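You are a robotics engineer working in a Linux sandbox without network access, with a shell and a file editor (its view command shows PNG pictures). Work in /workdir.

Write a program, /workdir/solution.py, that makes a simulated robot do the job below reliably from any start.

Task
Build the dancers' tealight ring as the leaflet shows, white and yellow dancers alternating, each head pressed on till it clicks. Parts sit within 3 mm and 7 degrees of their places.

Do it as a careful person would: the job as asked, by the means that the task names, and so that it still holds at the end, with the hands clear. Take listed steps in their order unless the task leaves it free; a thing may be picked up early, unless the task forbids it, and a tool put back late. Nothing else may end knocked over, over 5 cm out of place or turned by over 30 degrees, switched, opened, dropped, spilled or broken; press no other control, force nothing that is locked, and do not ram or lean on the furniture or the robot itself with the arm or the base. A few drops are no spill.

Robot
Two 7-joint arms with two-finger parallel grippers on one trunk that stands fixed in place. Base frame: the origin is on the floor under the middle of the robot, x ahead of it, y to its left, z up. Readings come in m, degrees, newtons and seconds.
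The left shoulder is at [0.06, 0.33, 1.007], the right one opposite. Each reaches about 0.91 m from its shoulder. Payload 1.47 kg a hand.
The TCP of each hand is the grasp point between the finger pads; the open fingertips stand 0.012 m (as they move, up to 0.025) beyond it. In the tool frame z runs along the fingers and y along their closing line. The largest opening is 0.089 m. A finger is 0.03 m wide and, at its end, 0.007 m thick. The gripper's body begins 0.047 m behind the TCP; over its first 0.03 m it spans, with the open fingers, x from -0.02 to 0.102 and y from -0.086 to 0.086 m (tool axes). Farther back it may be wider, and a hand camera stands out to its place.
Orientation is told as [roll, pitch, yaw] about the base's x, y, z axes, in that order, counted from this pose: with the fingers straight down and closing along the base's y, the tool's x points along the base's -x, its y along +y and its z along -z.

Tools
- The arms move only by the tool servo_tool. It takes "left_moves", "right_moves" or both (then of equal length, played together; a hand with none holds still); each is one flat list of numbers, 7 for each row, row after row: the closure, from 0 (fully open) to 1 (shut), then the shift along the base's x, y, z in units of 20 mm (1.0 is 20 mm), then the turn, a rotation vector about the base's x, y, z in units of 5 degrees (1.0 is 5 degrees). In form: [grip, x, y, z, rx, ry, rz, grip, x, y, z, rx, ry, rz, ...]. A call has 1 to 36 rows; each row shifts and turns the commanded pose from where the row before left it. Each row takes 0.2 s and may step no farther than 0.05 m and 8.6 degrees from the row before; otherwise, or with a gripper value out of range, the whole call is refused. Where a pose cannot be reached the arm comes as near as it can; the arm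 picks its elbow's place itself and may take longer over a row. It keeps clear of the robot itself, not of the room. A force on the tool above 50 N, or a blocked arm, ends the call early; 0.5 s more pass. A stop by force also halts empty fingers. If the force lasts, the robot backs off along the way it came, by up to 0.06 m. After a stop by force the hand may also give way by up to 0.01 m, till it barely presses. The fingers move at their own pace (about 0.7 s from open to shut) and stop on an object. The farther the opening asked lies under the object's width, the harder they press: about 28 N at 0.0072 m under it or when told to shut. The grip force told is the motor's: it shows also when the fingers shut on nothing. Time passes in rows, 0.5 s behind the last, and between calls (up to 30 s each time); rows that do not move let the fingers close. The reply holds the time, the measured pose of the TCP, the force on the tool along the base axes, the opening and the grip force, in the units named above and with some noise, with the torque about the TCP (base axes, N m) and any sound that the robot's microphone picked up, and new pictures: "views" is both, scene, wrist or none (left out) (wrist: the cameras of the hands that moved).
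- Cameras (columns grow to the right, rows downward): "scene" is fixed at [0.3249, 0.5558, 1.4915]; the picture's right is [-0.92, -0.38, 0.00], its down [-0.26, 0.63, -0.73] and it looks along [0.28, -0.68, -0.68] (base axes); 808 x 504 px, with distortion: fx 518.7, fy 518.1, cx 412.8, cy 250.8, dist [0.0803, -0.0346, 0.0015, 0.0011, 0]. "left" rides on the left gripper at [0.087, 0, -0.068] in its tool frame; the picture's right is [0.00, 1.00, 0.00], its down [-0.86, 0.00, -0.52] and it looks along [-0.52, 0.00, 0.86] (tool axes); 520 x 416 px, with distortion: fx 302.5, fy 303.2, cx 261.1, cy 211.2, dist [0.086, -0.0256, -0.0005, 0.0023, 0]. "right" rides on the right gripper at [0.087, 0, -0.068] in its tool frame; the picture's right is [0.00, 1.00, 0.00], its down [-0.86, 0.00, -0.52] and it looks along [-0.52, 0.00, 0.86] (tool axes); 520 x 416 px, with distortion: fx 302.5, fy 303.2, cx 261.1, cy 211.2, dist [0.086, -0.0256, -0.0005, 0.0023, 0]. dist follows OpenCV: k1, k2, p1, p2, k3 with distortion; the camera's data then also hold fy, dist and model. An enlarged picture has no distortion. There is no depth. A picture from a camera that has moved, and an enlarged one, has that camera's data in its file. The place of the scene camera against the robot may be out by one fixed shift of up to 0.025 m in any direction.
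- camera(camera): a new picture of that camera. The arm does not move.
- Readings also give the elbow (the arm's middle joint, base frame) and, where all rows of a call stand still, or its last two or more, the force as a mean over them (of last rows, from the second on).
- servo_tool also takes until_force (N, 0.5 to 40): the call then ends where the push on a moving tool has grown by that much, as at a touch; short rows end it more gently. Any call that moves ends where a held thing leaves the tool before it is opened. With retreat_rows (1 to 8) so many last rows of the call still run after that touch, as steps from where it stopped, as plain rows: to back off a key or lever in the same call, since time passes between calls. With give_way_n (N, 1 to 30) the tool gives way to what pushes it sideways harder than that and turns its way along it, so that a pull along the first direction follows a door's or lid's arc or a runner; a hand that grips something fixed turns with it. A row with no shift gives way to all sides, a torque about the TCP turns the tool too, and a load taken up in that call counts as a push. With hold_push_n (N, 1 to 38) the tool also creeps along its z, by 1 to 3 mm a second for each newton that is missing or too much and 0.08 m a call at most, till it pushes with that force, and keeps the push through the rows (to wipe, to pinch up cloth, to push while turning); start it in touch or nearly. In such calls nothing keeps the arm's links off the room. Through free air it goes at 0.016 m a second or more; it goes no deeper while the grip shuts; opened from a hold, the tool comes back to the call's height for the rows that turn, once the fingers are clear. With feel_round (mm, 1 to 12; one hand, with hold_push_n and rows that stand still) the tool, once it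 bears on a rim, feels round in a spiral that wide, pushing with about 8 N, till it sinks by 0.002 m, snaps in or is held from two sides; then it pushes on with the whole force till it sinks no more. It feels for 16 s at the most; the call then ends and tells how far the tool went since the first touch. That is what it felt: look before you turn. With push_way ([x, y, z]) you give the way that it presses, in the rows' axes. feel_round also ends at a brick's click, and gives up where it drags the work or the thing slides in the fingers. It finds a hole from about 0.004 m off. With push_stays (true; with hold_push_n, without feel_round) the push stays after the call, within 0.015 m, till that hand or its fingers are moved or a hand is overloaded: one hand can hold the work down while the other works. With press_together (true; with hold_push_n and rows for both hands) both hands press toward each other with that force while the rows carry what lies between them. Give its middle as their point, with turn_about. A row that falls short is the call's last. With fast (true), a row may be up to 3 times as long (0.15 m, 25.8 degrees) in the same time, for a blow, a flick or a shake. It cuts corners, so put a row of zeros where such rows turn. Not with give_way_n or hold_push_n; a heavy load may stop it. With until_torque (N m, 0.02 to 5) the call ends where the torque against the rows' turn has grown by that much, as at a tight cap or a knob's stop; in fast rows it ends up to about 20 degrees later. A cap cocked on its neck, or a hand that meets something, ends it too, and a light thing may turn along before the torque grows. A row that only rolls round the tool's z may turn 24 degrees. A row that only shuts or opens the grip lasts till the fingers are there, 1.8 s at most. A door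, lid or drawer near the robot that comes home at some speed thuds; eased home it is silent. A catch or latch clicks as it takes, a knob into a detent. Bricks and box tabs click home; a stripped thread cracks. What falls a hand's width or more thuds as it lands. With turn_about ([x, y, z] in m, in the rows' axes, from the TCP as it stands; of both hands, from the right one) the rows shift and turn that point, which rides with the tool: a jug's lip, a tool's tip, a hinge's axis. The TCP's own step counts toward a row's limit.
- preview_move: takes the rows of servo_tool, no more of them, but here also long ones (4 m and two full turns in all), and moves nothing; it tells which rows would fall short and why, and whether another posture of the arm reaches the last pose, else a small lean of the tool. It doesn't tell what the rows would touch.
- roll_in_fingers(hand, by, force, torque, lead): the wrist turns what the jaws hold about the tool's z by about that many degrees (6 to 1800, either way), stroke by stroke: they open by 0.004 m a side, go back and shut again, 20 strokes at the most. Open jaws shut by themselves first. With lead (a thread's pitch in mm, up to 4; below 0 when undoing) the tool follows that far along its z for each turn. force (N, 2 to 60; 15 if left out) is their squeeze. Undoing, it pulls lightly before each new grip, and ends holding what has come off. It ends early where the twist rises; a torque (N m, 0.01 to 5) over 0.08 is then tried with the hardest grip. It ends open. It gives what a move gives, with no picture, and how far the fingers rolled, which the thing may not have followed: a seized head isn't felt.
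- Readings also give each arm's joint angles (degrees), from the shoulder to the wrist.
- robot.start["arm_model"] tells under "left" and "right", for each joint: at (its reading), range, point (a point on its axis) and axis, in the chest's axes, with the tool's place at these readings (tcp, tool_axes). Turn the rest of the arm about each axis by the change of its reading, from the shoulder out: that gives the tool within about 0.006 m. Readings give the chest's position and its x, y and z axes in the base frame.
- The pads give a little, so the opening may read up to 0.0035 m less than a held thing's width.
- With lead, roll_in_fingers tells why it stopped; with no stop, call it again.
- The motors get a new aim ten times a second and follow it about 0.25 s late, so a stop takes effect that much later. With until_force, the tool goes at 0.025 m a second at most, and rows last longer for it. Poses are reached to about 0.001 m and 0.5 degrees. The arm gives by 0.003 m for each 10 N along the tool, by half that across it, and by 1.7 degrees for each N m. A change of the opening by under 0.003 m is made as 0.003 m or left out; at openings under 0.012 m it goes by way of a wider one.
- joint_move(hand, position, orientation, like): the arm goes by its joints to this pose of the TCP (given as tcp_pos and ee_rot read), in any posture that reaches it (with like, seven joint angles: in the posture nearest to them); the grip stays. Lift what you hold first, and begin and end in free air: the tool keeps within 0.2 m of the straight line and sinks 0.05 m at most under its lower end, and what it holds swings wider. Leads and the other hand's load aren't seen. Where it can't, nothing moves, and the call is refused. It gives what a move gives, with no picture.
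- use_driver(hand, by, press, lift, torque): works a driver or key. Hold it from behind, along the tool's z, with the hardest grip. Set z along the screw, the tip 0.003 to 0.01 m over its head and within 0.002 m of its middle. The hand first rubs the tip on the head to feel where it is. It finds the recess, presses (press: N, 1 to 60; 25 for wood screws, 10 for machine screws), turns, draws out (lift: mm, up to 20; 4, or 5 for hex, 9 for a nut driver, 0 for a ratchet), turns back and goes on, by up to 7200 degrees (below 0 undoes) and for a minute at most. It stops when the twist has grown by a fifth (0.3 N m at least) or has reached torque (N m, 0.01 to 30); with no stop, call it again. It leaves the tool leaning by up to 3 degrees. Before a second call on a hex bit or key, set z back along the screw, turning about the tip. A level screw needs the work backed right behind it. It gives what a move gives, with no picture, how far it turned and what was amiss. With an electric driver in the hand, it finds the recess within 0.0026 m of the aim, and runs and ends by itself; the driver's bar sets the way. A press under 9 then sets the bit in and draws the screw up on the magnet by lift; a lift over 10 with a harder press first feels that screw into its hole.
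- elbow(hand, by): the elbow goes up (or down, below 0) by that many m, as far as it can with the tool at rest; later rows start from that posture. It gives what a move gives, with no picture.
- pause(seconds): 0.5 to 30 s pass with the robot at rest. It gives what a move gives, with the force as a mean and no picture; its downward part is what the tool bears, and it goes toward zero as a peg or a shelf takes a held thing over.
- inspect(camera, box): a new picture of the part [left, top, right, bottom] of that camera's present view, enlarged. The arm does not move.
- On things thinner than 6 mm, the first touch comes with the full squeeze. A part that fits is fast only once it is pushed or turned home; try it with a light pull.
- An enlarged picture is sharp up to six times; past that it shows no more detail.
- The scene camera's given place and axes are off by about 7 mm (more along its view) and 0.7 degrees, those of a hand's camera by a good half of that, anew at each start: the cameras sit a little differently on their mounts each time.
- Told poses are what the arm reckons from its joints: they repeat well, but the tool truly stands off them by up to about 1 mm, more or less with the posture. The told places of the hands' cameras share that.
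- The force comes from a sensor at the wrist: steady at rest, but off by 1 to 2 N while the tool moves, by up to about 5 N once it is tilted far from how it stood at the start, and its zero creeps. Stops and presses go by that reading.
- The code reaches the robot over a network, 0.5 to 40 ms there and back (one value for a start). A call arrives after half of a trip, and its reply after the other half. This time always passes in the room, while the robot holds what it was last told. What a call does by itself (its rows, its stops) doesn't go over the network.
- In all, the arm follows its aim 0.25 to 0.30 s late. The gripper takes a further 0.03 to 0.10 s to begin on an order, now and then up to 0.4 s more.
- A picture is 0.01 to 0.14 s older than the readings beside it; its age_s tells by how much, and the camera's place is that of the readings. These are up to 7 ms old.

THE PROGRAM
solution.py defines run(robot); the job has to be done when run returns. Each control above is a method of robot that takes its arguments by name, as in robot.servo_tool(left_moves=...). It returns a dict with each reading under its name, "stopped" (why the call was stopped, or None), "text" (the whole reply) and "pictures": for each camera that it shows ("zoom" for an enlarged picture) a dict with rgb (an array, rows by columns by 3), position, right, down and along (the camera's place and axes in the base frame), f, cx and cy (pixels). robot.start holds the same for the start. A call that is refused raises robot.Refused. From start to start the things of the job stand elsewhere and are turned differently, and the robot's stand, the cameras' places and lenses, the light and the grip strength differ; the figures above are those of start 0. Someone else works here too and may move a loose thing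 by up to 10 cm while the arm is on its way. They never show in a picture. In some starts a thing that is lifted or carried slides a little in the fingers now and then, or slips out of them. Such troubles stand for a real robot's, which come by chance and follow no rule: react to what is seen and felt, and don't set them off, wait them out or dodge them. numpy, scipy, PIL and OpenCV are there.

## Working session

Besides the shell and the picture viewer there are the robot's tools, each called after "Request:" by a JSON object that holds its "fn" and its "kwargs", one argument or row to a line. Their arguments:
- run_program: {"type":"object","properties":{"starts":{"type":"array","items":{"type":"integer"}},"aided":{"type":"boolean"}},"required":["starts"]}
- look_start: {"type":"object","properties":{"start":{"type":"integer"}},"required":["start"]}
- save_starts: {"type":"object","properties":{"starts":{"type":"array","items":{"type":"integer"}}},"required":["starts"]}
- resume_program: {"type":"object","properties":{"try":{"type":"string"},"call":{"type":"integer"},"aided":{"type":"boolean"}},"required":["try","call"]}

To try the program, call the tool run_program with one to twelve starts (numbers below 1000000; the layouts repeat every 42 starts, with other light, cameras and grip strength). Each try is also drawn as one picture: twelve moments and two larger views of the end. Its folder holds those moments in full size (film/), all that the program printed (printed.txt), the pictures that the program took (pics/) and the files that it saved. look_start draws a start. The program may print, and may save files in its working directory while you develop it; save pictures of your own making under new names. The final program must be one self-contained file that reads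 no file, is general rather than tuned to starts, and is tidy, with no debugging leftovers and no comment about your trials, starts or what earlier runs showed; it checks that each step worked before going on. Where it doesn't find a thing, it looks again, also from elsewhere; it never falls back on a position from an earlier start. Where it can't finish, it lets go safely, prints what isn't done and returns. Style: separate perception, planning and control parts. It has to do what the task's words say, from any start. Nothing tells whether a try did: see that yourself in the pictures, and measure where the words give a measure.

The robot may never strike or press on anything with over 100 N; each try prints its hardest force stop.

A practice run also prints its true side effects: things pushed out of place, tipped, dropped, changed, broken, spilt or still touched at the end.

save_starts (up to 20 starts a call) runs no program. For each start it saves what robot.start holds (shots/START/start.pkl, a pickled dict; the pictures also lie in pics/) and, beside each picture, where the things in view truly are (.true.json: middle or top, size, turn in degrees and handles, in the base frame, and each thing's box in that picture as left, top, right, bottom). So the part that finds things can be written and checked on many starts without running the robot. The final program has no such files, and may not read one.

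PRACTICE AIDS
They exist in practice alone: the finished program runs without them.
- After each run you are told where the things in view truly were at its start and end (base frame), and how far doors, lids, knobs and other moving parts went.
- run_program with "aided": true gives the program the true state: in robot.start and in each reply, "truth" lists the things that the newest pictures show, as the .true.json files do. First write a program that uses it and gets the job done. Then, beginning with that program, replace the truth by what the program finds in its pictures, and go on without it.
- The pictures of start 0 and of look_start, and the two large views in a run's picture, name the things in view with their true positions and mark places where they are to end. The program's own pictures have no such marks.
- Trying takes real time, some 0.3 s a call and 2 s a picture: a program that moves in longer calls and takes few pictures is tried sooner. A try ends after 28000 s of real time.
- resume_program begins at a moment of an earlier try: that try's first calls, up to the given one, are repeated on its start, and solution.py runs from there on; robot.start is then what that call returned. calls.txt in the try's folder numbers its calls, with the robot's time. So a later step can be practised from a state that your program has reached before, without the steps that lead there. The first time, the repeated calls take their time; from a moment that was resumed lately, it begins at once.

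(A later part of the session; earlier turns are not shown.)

```bash
cd /workdir && cat src/h_job.py
```

```text
# ======================================================================================
# The job: the leaflet's steps, each checked before the next.
# ======================================================================================

class Job:
    SETBACKS, FAILURES_IN_A_ROW, PRESSES = 36, 16, 3
    SHOTS = {"left": [(0.44, 0.33), (0.70, 0.33)],
             "right": [(0.44, -0.325), (0.70, -0.325), (0.70, 0.0), (0.46, 0.0)]}

    def __init__(self, robot):
        self.arms = [Arm(robot, hand) for hand in ("left", "right")]
        self.scene = self.planner = None
        self.surveys = self.setbacks = self.failures = 0
        self.acquainted = self.unsure = self.has_room = False
        self.lost = None
        self.unpressed, self.clicked, self.doubted = [], set(), set()

    def count_failures(self, count):
        self.failures = count
        if self.planner:
            self.planner.restlessness = 25 * max(0, count - 1)

    def holding(self):
        """The arm that holds a part, if any."""
        return next((arm for arm in self.arms if arm.held), None)

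    # Getting about

    def rise(self, arm):
        """Draws a hand straight up out of the things on the table."""
        airway = self.planner.present_airway(arm)
        lift = airway.lift(arm.pose)
        if lift > 6 * MM:
            hover = airway.hover(arm.pose)
            arm.move(hover.pose if hover else arm.pose.shifted(UP * lift), within=6 * MM)

    def fly(self, arm, stand):
        self.rise(arm)
        shift, twist = arm.misses(stand.pose)
        if shift > 3 * MM or twist > 2:
            for stop in self.planner.present_airway(arm).route(stand):
                arm.swing(stop)

    def travel(self, arm, stand):
        """Takes one arm to a stand, with the other out of its way."""
        for other in self.arms:
            if other is not arm:
                self.fly(other, other.home)
        self.fly(arm, stand)

    # Looking

    def survey(self):
        """Pictures of the whole table from high above; each time from slightly elsewhere.

        The fingers are shut meanwhile: open, they would hide one spot from two views at once.
        """
        offset = (X_AXIS + UP) * 0.02 * (self.surveys % 3) + UP * 1.2
        self.surveys += 1
        rot, views = level_tool(0, 31), []
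        for arm in self.arms:
            arm.shut()
            for x, y in self.SHOTS[arm.hand]:
                tool = Pose(offset + (x, y, 0) - rot @ CAMERA.pos, rot)
                angles = arm.kinematics.solve(tool)
                if angles is not None:
                    arm.swing(Stand(tool, angles))
                    views.append(arm.look())
            arm.swing(arm.home)
            arm.open_to(WIDEST)
        return views

    def get_to_know(self):
        """Maps the table, finds the disc, sets both cameras right on it and lists the parts."""
        for arm in self.arms:
            if self.planner:
                self.fly(arm, arm.home)
            else:
                arm.swing(arm.home)
        views = self.survey()
        for arm in self.arms:
            learn_table_tint([view for view in views if view.eye is arm.eye])
        self.scene = Scene(views)
        self.scene.find_disc(views)
        self.planner = Planner(self.scene, self.arms)
        for arm in reversed(self.arms):
            stands = self.planner.all_round(arm, self.scene.disc.middle)
            self.scene.disc = calibrate(self.looks(arm, stands), self.scene.disc)
        self.scene.table = Table(views)
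        self.take_stock(views)
        self.scene.table.add_rails(self.scene.loose)

    def looks(self, arm, stands, *enlarged):
        views = []
        for stand in stands:
            self.travel(arm, stand)
            views.append(arm.look(*enlarged))
        if not views:
            raise Trouble(f"the {arm.hand} camera has nowhere to look from")
        return views

    def take_stock(self, views, ring_views=()):
        """Lists the loose parts; what is not found standing is sought toppled as well.

        Fallen dancers, and fallen parts next to another thing, get a closer look at once.
        """
        scene, table = self.scene, self.scene.table
        scene.loose, parts, aslant = [], [], []
        if scene.needed(WHITE) + scene.needed(YELLOW):
            arm, sides = self.planner.arms_for(table.rack)[0], (150, 180, 210, 120, 240)
            stands = self.planner.lookouts(arm, Thing(WHITE, Pose(table.rack)), sides, 0.34, 35)
            aslant = self.looks(arm, list(stands.values())[:3])
        for shape in (WHITE, YELLOW):
            parts += scene.sought(shape, aslant, table.rack - 0.2, table.rack + 0.2)
        for shape in (HOLDER, TEALIGHT, TUBE, HEAD):
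            found = scene.sought(shape, views, table.low, table.high)
            if shape is self.lost or len(found) < scene.needed(shape):
                found += scene.sought(shape, views, table.low, table.high, toppled=True)
                found += scene.sought_at_ring(shape, ring_views) if ring_views else []
            parts += found
        doubtful = [part for part in scene.list_loose(parts) if part.shape is self.lost][:3]
        for shape in (WHITE, YELLOW):
            doubtful += scene.sought_fallen(shape, [*views, *ring_views, *aslant], spare=shape is self.lost)
        for part in doubtful:
            if not scene.is_listed(part):
                self.examine(part)

    def check_ring(self):
        """Looks the ring over from two sides, notes which parts sit in it and gives the pictures.

        The holder and the tealight lie too deep to be knocked out, or to be seen well later on.
        """
        scene = self.scene
        above = Thing(TUBE, scene.disc.pose.shifted(UP * 0.06))
        arm, stands = self.planner.two_lookouts(above, distances=(0.26, 0.32))
        views = self.looks(arm, stands, scene.disc.middle + UP * 0.04, 0.22)
        scene.follow_disc(views)
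        empty = scene.empty_seats()
        for seat in reversed(SEATS):
            if seat not in empty and seat.shape not in (HOLDER, TEALIGHT) and not scene.holds(seat, views):
                self.strike_off(seat)
        for seat in empty:
            if seat.base in (None, *scene.filled) and scene.holds(seat, views, SURE):
                self.tick_off(seat)
        return views

    def tick_off(self, seat):
        self.scene.filled.append(seat)
        if seat in PEGS and seat not in self.clicked:
            self.unpressed += [seat] * self.PRESSES

    def strike_off(self, seat):
        self.scene.filled.remove(seat)
        self.unpressed = [other for other in self.unpressed if other is not seat]
        self.doubted.add(seat)

    def examine(self, part):
        """Looks at a loose part from two sides; gives it as it really lies, or None."""
        arm, stands = self.planner.two_lookouts(part)
        views = self.looks(arm, stands, part.middle, part.shape.height + 0.045)
        seen = self.scene.studied(part, views)
        if seen.score < SURE or self.scene.is_listed(seen, part):
            seen = None
        elif seen.shape is HEAD:
            for arm, stand in self.planner.end_lookouts(seen) if abs(seen.lean - 90) < 60 else ():
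                views += self.looks(arm, [stand], seen.middle, 0.06)
            seen = with_hole_known(seen, views)
        self.scene.replace(part, seen)
        return seen

    def choose(self, shape):
        """A loose part of this kind, examined: one that is in the ring's way, else the likeliest."""
        def merit(part):
            return part.score + 0.1 * (part.lean < 20) + crowds(part, [self.scene.disc.middle])

        while True:
            parts = [part for part in self.scene.loose if part.shape is shape]
            if not parts:
                raise Trouble(f"no loose {shape.name} is in sight", shape)
            part = self.examine(max(parts, key=merit))
            if part:
                return part

    def check_grip(self, arm, view):
        """Finds how the held part lies in the fingers."""
        part = in_hand(arm.load(), view)
        arm.held = arm.held._replace(part=Thing(part.shape, arm.pose.inverse() @ part.pose, part.score))

    # Handling

    def pick(self, part, transfer):
        arm, grip, approach = transfer.arm, transfer.grip, transfer.pick
        shape, pose = part.shape, part.pose
        turned = pose.inverse() @ approach.part
        back = way_out(approach.tool)
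        back = back * depth_in_hand(shape, grip, back @ approach.part.rot)
        self.rise(arm)
        arm.open_to(transfer.opening)
        self.travel(arm, approach.hover)
        for near in (False, True):
            if near:
                arm.move((pose @ turned @ grip.tool).shifted(back + UP * 8 * MM))
            view = arm.look(pose.to_world(shape.middle), shape.height + shape.width + 0.02)
            pose = self.scene.confirmed(part, pose, view)
        pose = pose @ turned
        arm.move((pose @ grip.tool).shifted(back), within=1.5 * MM)
        arm.move(pose @ grip.tool, guarded=True, within=1.5 * MM)
        arm.shut()
        if abs(arm.opening + MM - grip.width) > 3 * MM:
            arm.open_to(transfer.opening)
            raise Trouble(f"the fingers did not close on the {shape.name}")
        arm.held = Held(Thing(shape, squared(arm.pose.inverse() @ pose, shape)), arm.opening)
        self.scene.replace(part)
        if shape is not DISC:
            arm.line(arm.pose.shifted(UP * 0.015), pace=4 * MM)
            self.rise(arm)
            self.check_grip(arm, arm.look(arm.load().middle, shape.height + shape.width))

    def let_go(self, arm, opening):
        arm.open_to(opening)
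        arm.move(arm.pose.shifted(UP * 0.02), within=6 * MM)

    def set_down(self, arm, approach):
        """Stands the held part on the table."""
        self.travel(arm, approach.hover)
        shape = arm.held.part.shape
        self.check_grip(arm, arm.look(arm.load().middle, shape.height + shape.width))
        tool = approach.part @ arm.held.part.pose.inverse()
        arm.move(tool.shifted(UP * 6 * MM))
        arm.line(tool, touch=3)
        part = Thing(shape, approach.part, 1.0)
        arm.open_to(arm.opening + 5 * MM)
        self.let_go(arm, arm.opening + 6 * MM)
        self.scene.loose.append(part)
        return part

    def put_aside(self, part, kept_clear, seat=None):
        """Moves a part to a free spot, upright or at least on its side; tells whether it could."""
        transfer = self.planner.aside(part, kept_clear, seat)
        if transfer:
            self.pick(part, transfer)
            self.set_down(transfer.arm, transfer.put)
        return bool(transfer)

    def drag(self, part):
        """Draws a fallen dancer into the open; tells whether there was a way."""
        space = self.planner.space(part)
        plan = self.planner.dragging(part, space)
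        if plan:
            arm, approach, end = plan
            self.travel(arm, approach.hover)
            arm.shut()
            arm.move(approach.tool.shifted(UP * 6 * MM), guarded=True)
            arm.wipe(at_height(end.middle - part.middle, 0), space)
            short = at_height(arm.pose.pos - approach.tool.pos + part.middle - end.middle, 0)
            end = Thing(end.shape, end.pose.shifted(short))
            self.scene.replace(part, end)
            if not self.examine(end):
                raise Trouble(f"the {part.shape.name} did not follow the fingertips", part.shape)
        return bool(plan)

    def unblock(self, part):
        """Frees a part, or takes away a thing that hems it in, if need be out of the ring again."""
        scene, flat = self.scene, abs(part.pose.rot[2, 1]) > 0.7
        if flat and self.failures < self.FAILURES_IN_A_ROW / 2 and self.drag(part):
            return
        kept_clear = [scene.disc.middle, part.middle]
        for other, seat in self.planner.hindrances(part):
            if seat is None:
                other = self.examine(other)
                if not other or self.put_aside(other, kept_clear):
                    return
            elif self.planner.can_take(other, self.planner.space(seat)):
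                self.strike_off(seat)
                self.has_room, self.setbacks = False, self.setbacks + 1
                if self.put_aside(other, kept_clear):
                    return
                self.tick_off(seat)
        if not self.drag(part):
            raise Trouble(f"no hand can take the {part.shape.name}")

    def make_room(self):
        """Clears the space round the disc and brings the disc within reach of the hands."""
        scene, start = self.scene, self.scene.disc.pose.pos
        place = start if scene.filled else self.planner.disc_place()
        moving, way = apart(start, place) > MM, np.linspace(start, place, 5)
        due = [] if moving else [seat.shape for seat in scene.empty_seats()[:1]]
        for part in [part for part in scene.loose if part.shape not in due and crowds(part, way)]:
            part = self.examine(part)
            if part and not self.put_aside(part, way) and (scene.filled or crowds(part, way, margin=0)):
                return self.unblock(part)
        if moving:
            self.move_disc(place)
        self.has_room = True

    def move_disc(self, place):
        disc = self.scene.disc
        transfer = self.planner.shifting(place)
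        arm = transfer.arm
        self.pick(disc, transfer)
        lift = UP * 12 * MM
        shift = at_height(place - disc.pose.pos, 0)
        arm.line(arm.pose.shifted(lift), pace=4 * MM)
        arm.move(arm.pose.shifted(shift))
        arm.press(3, 1.6)
        self.scene.disc = Thing(DISC, disc.pose.shifted(shift))
        arm.open_to(transfer.opening)
        self.rise(arm)
        self.scene.follow_disc([arm.look()])

    def insert(self, arm, seat, approach):
        """Takes the held part to its seat, looking at both on the way down, and lets it in."""
        scene, shape = self.scene, seat.shape
        self.travel(arm, approach.hover)
        turned = Pose(rot=scene.at_seat(seat).pose.rot.T @ approach.part.rot)
        for height in (0.016, 2.5 * MM):
            view = arm.look()
            self.check_grip(arm, view)
            goal = scene.aim(seat, view, arm.load()) @ turned
            arm.move(goal.shifted(UP * (seat.depth + height)) @ arm.held.part.pose.inverse(),
                     guarded=height < 0.01, within=MM if height < 0.01 else 2.5 * MM)

        def missing():
            return arm.load().pose.pos[2] - goal.pos[2]

        clicks = arm.clicks
        arm.press(3 if shape is HEAD else 5, (2.0 if shape is HEAD else 1.2) + 50 * seat.depth)
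        if missing() > seat.depth - 3 * MM:
            arm.press(6, 0.4, feel_round=4)
        if shape is not TEALIGHT and 2.5 * MM < missing() < seat.depth - 3 * MM:
            arm.press(10, 1.0)
        if missing() > (3 * MM if shape is HEAD else seat.depth - 3 * MM):
            raise Trouble(f"the {shape.name} does not go in")
        self.let_go(arm, arm.opening + 2 * Planner.RELEASE + MM)
        self.clicked.discard(seat)
        self.tick_off(seat)
        if arm.clicks > clicks:
            self.note_click(seat)
        scene.loose = [part for part in scene.loose if scene.needed(part.shape)]
        self.rise(arm)
        self.check_seat(seat, [arm.look(scene.at_seat(seat).middle, shape.height + shape.width + 0.02)])

    def check_seat(self, seat, views):
        if not self.scene.holds(seat, views):
            self.strike_off(seat)
            raise Trouble(f"the {seat.shape.name} does not sit in its place", seat.shape)
        self.count_failures(0)

    def click(self, seat):
        """Presses a head on with the shut fingertips."""
        arm, approach = self.planner.pressing(seat)
        self.travel(arm, approach.hover)
        arm.shut()
        before = self.scene.at_seat(seat).middle
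        self.scene.follow_disc([arm.look()])
        arm.move(approach.tool.shifted(self.scene.at_seat(seat).middle - before), guarded=True, within=MM)
        self.unpressed.remove(seat)
        if arm.press_till_click():
            self.note_click(seat)

    def note_click(self, seat):
        self.clicked.add(seat)
        self.unpressed = [other for other in self.unpressed if other is not seat]

    def fill(self, seat):
        """One of the leaflet's steps; a part that cannot go straight to its seat is set right first.

        So is one that would need a slanting hand, which hides the seat from its camera.
        """
        part = self.choose(seat.shape)
        transfer = self.planner.transfer(part, self.planner.onto_seat(seat))
        awkward = not transfer or (self.failures < 10 and angle_between(transfer.put.tool.axis, -UP) > 26)
        if not (awkward and self.put_aside(part, [self.scene.disc.middle], seat)):
            if transfer:
                self.pick(part, transfer)
                return self.insert(transfer.arm, seat, transfer.put)
            self.unblock(part)
        self.count_failures(self.failures + 1)

    def carry_on(self, arm):
        """Goes on with a part that is still in the hand after a setback."""
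        part, planner, seat = arm.load(), self.planner, self.scene.empty_seats()[0]
        put = (seat.shape is part.shape and self.failures % 2 and self.has_room
               and planner.placing(arm, part.shape, arm.grip(), planner.onto_seat(seat), planner.space()))
        if put:
            self.insert(arm, seat, put)
        else:
            self.unload(arm)

    def unload(self, arm):
        """Sets the held part down on a free spot."""
        part, planner = arm.load(), self.planner
        for targets in planner.onto_free_spots(part, [self.scene.disc.middle]):
            put = planner.placing(arm, part.shape, arm.grip(), targets, planner.space())
            if put:
                return self.set_down(arm, put)
        raise Trouble(f"there is no place to put the {part.shape.name}")

    def look_again(self):
        """After a setback: hands out of the way, then a new look at whatever may have changed."""
        scene, before = self.scene, self.scene.disc
        for arm in self.arms:
            self.rise(arm)
        holding = self.holding()
        if holding:
            stands = self.planner.all_round(holding, before.middle, distances=(0.38, 0.34))
            scene.find_disc(self.looks(holding, stands[2:3] or stands[:1]))
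            self.has_room = self.has_room and apart(before.middle, scene.disc.middle) < 0.02
            return
        for arm in self.arms:
            self.fly(arm, arm.home)
        views = self.survey()
        scene.find_disc(views)
        self.take_stock(views, self.check_ring())
        for part in [scene.at_seat(seat) for seat in scene.empty_seats() if seat in self.doubted]:
            if not scene.is_listed(part):
                self.examine(part)
        self.doubted.clear()
        self.has_room = False

    def step(self):
        """Does the next thing that is needed; tells whether there was any."""
        holding = self.holding()
        if not self.acquainted:
            self.get_to_know()
            self.acquainted, self.unsure = True, False
        elif self.unsure:
            self.look_again()
            self.unsure = False
        elif holding:
            self.carry_on(holding)
        elif not self.has_room:
            self.make_room()
        elif self.unpressed:
            self.click(self.unpressed[0])
        elif self.scene.empty_seats():
            self.fill(self.scene.empty_seats()[0])
        else:
            self.check_ring()
            if self.scene.empty_seats():
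                raise Trouble("a part has left its place")
            return False
        return True

    def withdraw(self, arm):
        """Puts down whatever a hand still holds and takes the hand clear of the table."""
        if arm.held:
            try:
                self.unload(arm)
            except Trouble:
                arm.lower_and_open()
        if self.planner:
            self.fly(arm, arm.home)

    def report(self, checked):
        empty = self.scene.empty_seats() if self.scene else SEATS
        for name, count in collections.Counter(seat.shape.name for seat in empty).items():
            print(f"Not done: {count} x {name} still to be fitted.")
        silent = [seat for seat in PEGS if seat not in empty and seat not in self.clicked]
        if silent:
            print(f"Not done: {len(silent)} x head not heard to click.")
        if not empty and not silent:
            print("The ring is built." if checked else "Not done: the last check of the ring.")

    def work(self):
        done = False
        while not done and self.setbacks < self.SETBACKS and self.failures < self.FAILURES_IN_A_ROW:
            try:
                done = not self.step()
            except Trouble as trouble:
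                print(f"Setback: {trouble}.")
                self.setbacks += 1
                self.count_failures(self.failures + 1)
                self.unsure = True
                self.lost = trouble.shape or self.lost
        for arm in sorted(self.arms, key=lambda arm: arm.held is not None):
            try:
                self.withdraw(arm)
            except Trouble as trouble:
                print(f"Not done: the {arm.hand} hand is not back at rest, as {trouble}.")
        self.report(done)


def run(robot):
    Job(robot).work()
```

```bash
cd /workdir && sed -n 270,643p src/f_plan.py
```

```text
def depth_in_hand(shape, grip, back):
    """How far the hand must draw back, in a direction of the part's frame, to be clear of it."""
    hand = grip.tool.to_world(hand_points(round(grip.width, 3))[0])
    return (shape.cloud @ back).max() - (hand @ back).min() + 2 * MM


def alike_poses(shape, pose):
    """The poses in which a part looks and fits the same."""
    if isinstance(shape, Dancer):
        return [pose, pose @ Pose(rot=turn(UP, 180))]
    level = np.cross(pose.axis, UP)
    start = bearing(level @ pose.rot) + 90 if np.linalg.norm(level) > 0.05 else 0
    return [pose @ Pose(rot=turn(UP, start + yaw)) for yaw in range(0, 360, 15)]


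def is_handy(tool):
    """Whether a hand points down, by 22 degrees at least, with neither finger far above the other."""
    return tool.rot[2, 2] < -0.375 and abs(tool.rot[2, 1]) < 0.72


def best_approach(airway, space, parts, grip, gap):
    """The easiest way to have the hand, with this grip, at one of the part's rated poses."""
    kinematics, rated = airway.kinematics, []
    for part, extra in parts:
        tool = part @ grip.tool
        if not is_handy(tool) or kinematics.reach_left(tool) < kinematics.SPARE_REACH:
            continue
        tilt, reach = angle_between(tool.axis, -UP), kinematics.reach_left(tool)
        room, cant = space.room(tool, grip.width + 2 * gap), abs(tool.rot[2, 1])
        for distance in (0.012, 0.025, 0.04) if cant > 0.1 and room >= 0 else ():
            room = min(room, space.room(tool.shifted(way_out(tool) * distance), grip.width + 2 * gap))
        if room >= 0 and space.room(tool, grip.width) >= 0:
            roll = abs(wrap(bearing(tool.pos - kinematics.shoulder) - bearing(tool.rot[:, 0])))
            cost = (extra + 0.6 * tilt + 15 * (Space.AMPLE - room) + max(0, 0.03 - reach) / MM
                    + 0.03 * roll + 0.5 * max(0, roll - 140) + 40 * cant + 200 * max(0, cant - 0.4))
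            cost += 20 * max(0, -tool.pos[1] * np.sign(kinematics.shoulder[1]))
            rated.append((cost, len(rated), part, tool))
    for cost, _, part, tool in sorted(rated)[:12]:
        angles = kinematics.solve(tool)
        if angles is None or not space.clears_links(kinematics.links(angles)):
            continue
        hover = airway.hover(tool)
        if hover and np.abs(hover.angles - angles).max() < 45:
            return Approach(part, tool, hover, cost)
    return None


def elbow_room(shape):
    """How far from the disc's middle a loose part must lie for the hand to get at it."""
    return DISC.width / 2 + shape.width / 2 + 16 * MM


def crowds(part, centres, margin=16 * MM):
    """Whether a loose part is too near a disc at any of these places; racked dancers never are."""
    gaps = np.linalg.norm((part.cloud[:, None] - np.array(centres))[..., :2], axis=-1)
    margin *= 3 if isinstance(part.shape, Dancer) else 1
    return bool(gaps.min() < DISC.width / 2 + margin) and not is_racked(part)


class Planner:
    """Chooses arms, viewpoints, grips and places for the scene as it is known."""

    GAPS, RELEASE = (10 * MM, 5 * MM, 3 * MM), 5 * MM

    def __init__(self, scene, arms):
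        self.scene, self.arms = scene, arms
        self.sky = Space(scene.table, [scene.leaflet] if scene.leaflet else [], CLUTTER)
        self.dice, self.restlessness = np.random.default_rng(0), 0

    def whim(self):
        """A chance cost, raised after failures so that other ways get tried."""
        return self.restlessness * self.dice.random()

    def space(self, *but):
        return Space(self.scene.table, self.scene.things(*but))

    def airway(self, arm, opening=WIDEST, load=None):
        other = next(other for other in self.arms if other is not arm)
        resting = np.vstack([other.kinematics.links(other.home.angles),
                             other.home.pose.to_world([np.zeros(3), CAMERA.pos])])
        return Airway(arm, self.sky, resting, opening, load)

    def present_airway(self, arm):
        return self.airway(arm, arm.opening, arm.held and arm.held.part)

    def arms_for(self, point):
        return sorted(self.arms, key=lambda arm: apart(arm.kinematics.shoulder, point))

    def all_round(self, arm, point, distances=(0.22, 0.28, 0.34)):
        """Stands that show a point with the hand turned every way, from near and far."""
        airway, stands = self.present_airway(arm), []
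        outward = bearing(point - arm.kinematics.shoulder)
        for k, roll in enumerate((-150, -90, -30, 30, 90, 150)):
            pitches = ((0, 15, 30, 45, 60), (45, 30, 60, 15, 0))[k % 2]
            choices = (airway.aimed(point, [turn(heading(outward - 90), lean) @ level_tool(outward + roll, pitch)
                                            for pitch in pitches], distance)
                       for lean in (0, 20, 35) for distance in distances[::(1, -1, 1)[k % 3]])
            stands.append(next((stand for stand in choices if stand), None))
        return [stand for stand in stands if stand]

    def lookouts(self, arm, thing, sides, distance, slant, clear=True):
        """The stands, by side, that show a thing; if clear, with nothing in front of its middle."""
        airway, space, stands = self.present_airway(arm), self.space(thing), {}
        for side in sides:
            way = np.sin(np.radians(slant)) * heading(side) + np.cos(np.radians(slant)) * UP
            if not clear or space.clears(thing.middle + way * np.arange(0.02, distance, 4 * MM)[:, None]):
                stands[side] = airway.viewpoint(thing.middle, way, distance)
        return {side: stand for side, stand in stands.items() if stand}

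    def two_lookouts(self, thing, distances=(0.23, 0.30)):
        """An arm and two stands that show a thing from sides about square to each other."""
        sides = np.arange(0, 360, 30)
        if isinstance(thing.shape, Dancer) and thing.lean < 45:
            sides = bearing(thing.pose.rot[:, 0]) + np.arange(45, 360, 90)
        best, (near, far) = None, distances
        for distance, slant, clear in ((near, 38, True), (far, 38, True), (far, 20, True), (far, 20, False)):
            for arm in self.arms_for(thing.middle) if clear or not best else ():
                airway = self.present_airway(arm)
                stands = self.lookouts(arm, thing, sides, distance, slant, clear)
                for a, b in itertools.permutations(stands, 2):
                    skew = abs(abs(wrap(a - b)) - 90)
                    effort = airway.effort(stands[a]) + airway.effort(stands[b], after=stands[a])
                    cost = 10 * skew + effort + 300 * (38 - slant) / 18 + 4 * self.whim()
                    if best is None or cost < best[0]:
                        best = cost, arm, [stands[a], stands[b]]
                if best and best[0] < 300:
                    return best[1:]
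        if best is None:
            raise Trouble(f"the {thing.shape.name} cannot be seen from near")
        return best[1:]

    def end_lookouts(self, head):
        """An arm and a stand for each end of a lying head that can be seen squarely."""
        result = []
        for outward in (head.pose.axis, -head.pose.axis):
            sides = bearing(outward) + np.array([0, 20, -20])
            choices = ((arm, stand) for slant in (55, 42) for arm in self.arms_for(head.middle)
                       for stand in self.lookouts(arm, head, sides, 0.23, slant).values())
            result += itertools.islice(choices, 1)
        return result

    def onto_seat(self, seat):
        """Rated poses at a seat; the tealight is let go a little before it is home.

        A dancer must be held by its faces, as it swings between the fingers when held by its edges.
        """
        poses = alike_poses(seat.shape, self.scene.at_seat(seat).pose)
        lifts = (6, 9, 12) if seat.shape is TEALIGHT else (0,)
        targets = [(pose.shifted(UP * lift * MM), 4 * lift + self.whim())
                   for pose in poses for lift in lifts]
        return lambda grip: [] if seat in SLOTS and grip.width > 2 * Dancer.THICKNESS else targets

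    def onto_table(self, shape, rots, spots):
        """Rated poses on free spots, raised as far as the fingers need to clear the table."""
        def targets(grip):
            result = []
            for rot in rots:
                if not is_handy(Pose(rot=rot) @ grip.tool):
                    continue
                pose = shape.resting(rot)
                lowest = (pose @ grip.tool).to_world(hand_points(round(grip.width, 3))[0])[:, 2].min()
                lift = max(0, 1.5 * MM - lowest)
                if lift < 8 * MM:
                    result += [(pose.shifted(spot + UP * lift), 8 * lift / MM + 3 * rank + self.whim())
                               for rank, spot in enumerate(spots)]
            return result
        return targets

    def onto_free_spots(self, part, kept_clear, seat=None):
        """Sets of targets on the table, the most useful first.

        These are upright ones from which a seat can be served, any upright ones, and lying
        ones from which the part can be stood up.
        """
        shape, space, spots = part.shape, self.space(part), self.free_spots(part, kept_clear)
        rots = [turn(UP, yaw) for yaw in range(0, 360, 30)]
        if seat:
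            yield self.onto_table(shape, rots, [spot for spot in spots if self.transfer(
                Thing(shape, Pose(spot)), self.onto_seat(seat), space)])
        upright = self.onto_table(shape, rots, spots)
        yield upright
        ways = sorted(range(-150, 181, 30), key=lambda way: abs(way) + self.whim())
        for way, spot, lying in itertools.product(ways, spots, shape.lying()):
            rot = turn(UP, way + 180) @ lying
            if self.transfer(Thing(shape, shape.resting(rot).shifted(spot)), upright, space):
                yield self.onto_table(shape, [rot, rot @ turn(UP, 180)], [spot])

    def taking(self, arm, shape, grip, starts, space, gap):
        if grip.width + 2 * gap > WIDEST:
            return None
        airway = self.airway(arm, grip.width + 2 * gap, Thing(shape, grip.tool.inverse()))
        return best_approach(airway, space, starts, grip, gap)

    def placing(self, arm, shape, grip, targets, space):
        return self.taking(arm, shape, grip, targets(grip), space, self.RELEASE)

    def transfer(self, part, targets, space=None):
        """The easiest way for either arm to carry a part to one of the targets, or None."""
        space, best = space or self.space(part), None
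        starts = [(pose, self.whim()) for pose in alike_poses(part.shape, part.pose)]
        fitting = [grip for grip in grips(part.shape)
                   if all(any(is_handy(pose @ grip.tool) for pose, _ in poses)
                          for poses in (starts, targets(grip)))]
        for gap in self.GAPS:
            for grip, arm in itertools.product(fitting, self.arms_for(part.middle)):
                bound = best.cost - grip.cost if best else np.inf
                if bound <= 0:
                    break
                pick = self.taking(arm, part.shape, grip, starts, space, gap)
                put = pick and pick.cost < bound and self.placing(arm, part.shape, grip, targets, space)
                if put and pick.cost + put.cost < bound:
                    best = Transfer(arm, grip, grip.width + 2 * gap, pick, put,
                                    grip.cost + pick.cost + put.cost)
            if best:
                return best
        return None

    def can_take(self, part, space):
        starts = [(pose, 0) for pose in alike_poses(part.shape, part.pose)]
        return any(self.taking(arm, part.shape, grip, starts, space, self.GAPS[-1])
                   for grip in grips(part.shape) for arm in self.arms)

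    def hindrances(self, part):
        """The movable things round a part, each with its seat if it has one.

        First come those whose going would free the part, loose before seated, then the nearest.
        Nothing is to be taken out of the ring in vain.
        """
        scene, rated = self.scene, []
        seats = [seat for seat in scene.filled if (seat in SLOTS or seat.shape is TUBE)
                 and all(other.base is not seat for other in scene.filled)]
        cleared = self.space(part, *seats, *scene.loose)
        if not (self.can_take(part, cleared) or self.dragging(part, cleared)):
            seats = []
        for other, seat in [*((other, None) for other in scene.loose if other is not part),
                            *((scene.at_seat(seat), seat) for seat in seats)]:
            gap = apart(other.middle, part.middle)
            if gap < 0.13:
                frees = self.can_take(part, self.space(part, seat or other))
                rated.append((gap + 0.05 * bool(seat) - frees, len(rated), other, seat))
        return [entry[2:] for entry in sorted(rated)]

    def slides(self, part, space):
        """Where a fallen dancer would lie flat after a straight slide; near and open places first."""
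        shape, normal, cloud, rated = part.shape, part.pose.rot[:, 1], part.cloud[::4], []
        flat = shape.resting(swing_onto(normal, np.copysign(UP, normal[2])) @ part.pose.rot)

        def snags(shift):
            return np.mean(space.heights[0][map_cells(cloud + shift)] > cloud[:, 2] + 3 * MM)

        for way in range(0, 360, 10):
            for shift in heading(way) * np.arange(0.01, 0.2, 0.01)[:, None]:
                pose = flat.shifted(at_height(part.middle + shift, 0))
                cells = map_cells(pose.to_world(shape.cloud[::4]))
                if snags(shift) > snags(0) + 0.06 or not self.scene.table.inland[cells].min() > 0.02:
                    break
                under = space.heights[:, cells[0], cells[1]]
                floor = under[0].max()
                if np.mean(under[0] > floor - MM) > 0.7 and floor < cloud[:, 2].min() + 3 * MM:
                    cost = np.linalg.norm(shift) + 0.015 * np.sum(under.max(axis=1) > floor + MM)
                    rated.append(Thing(shape, pose.shifted(UP * floor), -cost - MM * self.whim()))
        return distinct(rated, 30, 0.02)

    def dragging(self, part, space):
        """A way to draw a fallen dancer, under the shut fingertips, to where a hand can take it."""
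        if not isinstance(part.shape, Dancer) or part.lean < 45:
            return None
        cloud, poses = part.cloud, []
        for rank, height in enumerate((38 * MM, 66 * MM, 10 * MM)):
            spot = part.pose.to_world(UP * height)
            top = cloud[np.linalg.norm((cloud - spot)[:, :2], axis=1) < 14 * MM, 2].max()
            poses += [(Pose(at_height(spot, top), turn(UP, yaw)), 20 * rank + self.whim())
                      for yaw in range(0, 360, 15)]
        ends = [end for end in self.slides(part, space) if self.can_take(end, space)]
        for grip, end in itertools.product(touches(), ends):
            shift = end.middle - part.middle
            way = np.linspace(0, shift, int(np.linalg.norm(shift) / 0.015) + 2)
            clear = [(pose, cost) for pose, cost in poses
                     if all(space.room(pose.shifted(step) @ grip.tool, 0.0) >= 0 for step in way)]
            for arm in self.arms_for(part.middle):
                airway = self.airway(arm, 0.03)
                start = best_approach(airway, space, clear, grip, 0)
                if start and best_approach(airway, space, [(start.part.shifted(shift), 0)], grip, 0):
                    return arm, start, end
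        return None

    def aside(self, part, kept_clear, seat=None):
        """A way to carry a part to a free spot, or None."""
        space = self.space(part)
        if not self.can_take(part, space):
            return None
        transfers = (self.transfer(part, targets, space)
                     for targets in self.onto_free_spots(part, kept_clear, seat))
        return next((transfer for transfer in transfers if transfer), None)

    def shifting(self, place):
        """A way to carry the disc to a place without turning it."""
        disc, (grip,), gap = self.scene.disc, grips(DISC), 8.5 * MM
        space, choices = self.space(disc), []
        for arm, pose, flip in itertools.product(self.arms, alike_poses(DISC, disc.pose), (0, 180)):
            held = grip._replace(tool=grip.tool @ Pose(rot=turn(UP, flip)))
            airway = self.airway(arm, grip.width + 2 * gap)
            pick = best_approach(airway, space, [(pose, 0)], held, gap)
            put = pick and best_approach(airway, space, [(Pose(place, pose.rot), 0)], held, gap)
            if put:
                choices.append(Transfer(arm, held, grip.width + 2 * gap, pick, put, pick.cost + put.cost))
        if not choices:
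            raise Trouble("no hand can move the disc")
        return min(choices, key=lambda transfer: transfer.cost)

    def pressing(self, seat):
        """An arm and its approach for bearing straight down on a head with the shut fingertips."""
        head, space, choices = self.scene.at_seat(seat), self.space(), []
        grip = Grip(Pose(UP * (HEAD.height + 4 * MM + fingertips(0)), FINGERS_DOWN), 0, 0)
        for arm in self.arms:
            poses = [(pose, 0.1 * np.linalg.norm(turn_between(arm.pose.rot, pose.rot @ FINGERS_DOWN))
                      + 30 * apart(arm.pose.pos, pose.pos) + self.whim())
                     for pose in alike_poses(HEAD, head.pose)]
            approach = best_approach(self.airway(arm, 0.03), space, poses, grip, 0)
            if approach:
                choices.append((approach.cost, len(choices), arm, approach))
        if not choices:
            raise Trouble("no hand reaches a head to press it on")
        return min(choices)[2:]

    def free_spots(self, part, kept_clear):
        """Level places with room for a part: the best few for either arm and for both."""
        table, radius = self.scene.table, max(part.shape.width, part.shape.height) / 2

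        def distances(point):
            return np.linalg.norm((MAP - point)[..., :2], axis=-1)

        window = np.ones((2 * int((radius + 14 * MM) / CELL) + 1,) * 2, np.uint8)
        level = cv2.morphologyEx(table.ground, cv2.MORPH_GRADIENT, window) < MM
        inland, gap = table.inland, depths(self.space(part).heights[0] < MAT + 2 * MM) - radius
        good = level & (table.ground < MAT + MM) & (inland > 0.06) & (gap > 0.02)
        for point in kept_clear:
            good &= distances(point) > elbow_room(part.shape) + 0.03
        cost = 0.2 * distances(part.middle) + 3 * np.maximum(0, 0.07 - gap) + np.maximum(0, 0.12 - inland)
        strains = [2 * np.maximum(0, abs(distances(arm.kinematics.shoulder) - 0.5) - 0.08)
                   for arm in self.arms]
        spots = []
        for strain in (*strains, sum(strains)):
            spots += distinct([Thing(part.shape, Pose(point + UP * z), -price) for point, z, price
                               in zip(*(field[good][::7] for field in (MAP, table.ground, cost + strain)))],
                              2, 0.06)
        return [spot.pose.pos for spot in distinct(spots, 6, 0.03)]

    def disc_place(self):
        """Where the disc should stand so that the hands reach all its slots."""
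        table, disc = self.scene.table, self.scene.disc

        slots = np.array([disc.pose.rot @ slot.pose.pos for slot in SLOTS])

        def spare(points, arm):
            far = np.linalg.norm((points[..., None, :] + slots - arm.shoulder)[..., :2], axis=-1).max(axis=-1)
            return arm.span + arm.wrist_aside - far

        def strain(points):
            left, right = (spare(points, arm.kinematics) for arm in self.arms)
            return 10 * np.maximum(0, 0.04 - left) + 2 * np.maximum(0, 0.02 - right)

        if strain(disc.middle) < 0.1:
            return disc.pose.pos
        points = MAP[depths(table.top & (table.ground < TABLE + MM)) > DISC.width / 2 + 10 * MM][::7]
        points = np.vstack([points + UP * TABLE, disc.pose.pos])
        moved = np.linalg.norm(points - disc.pose.pos, axis=1)
        cost = strain(points) + 0.3 * moved + 0.05 * (moved > MM)
        for part in self.scene.loose:
            gap = np.linalg.norm((points - part.middle)[:, :2], axis=1) - elbow_room(part.shape)
            cost += (gap < 0) * (10 if isinstance(part.shape, Dancer) else 0.04)
        return points[cost.argmin()]
```

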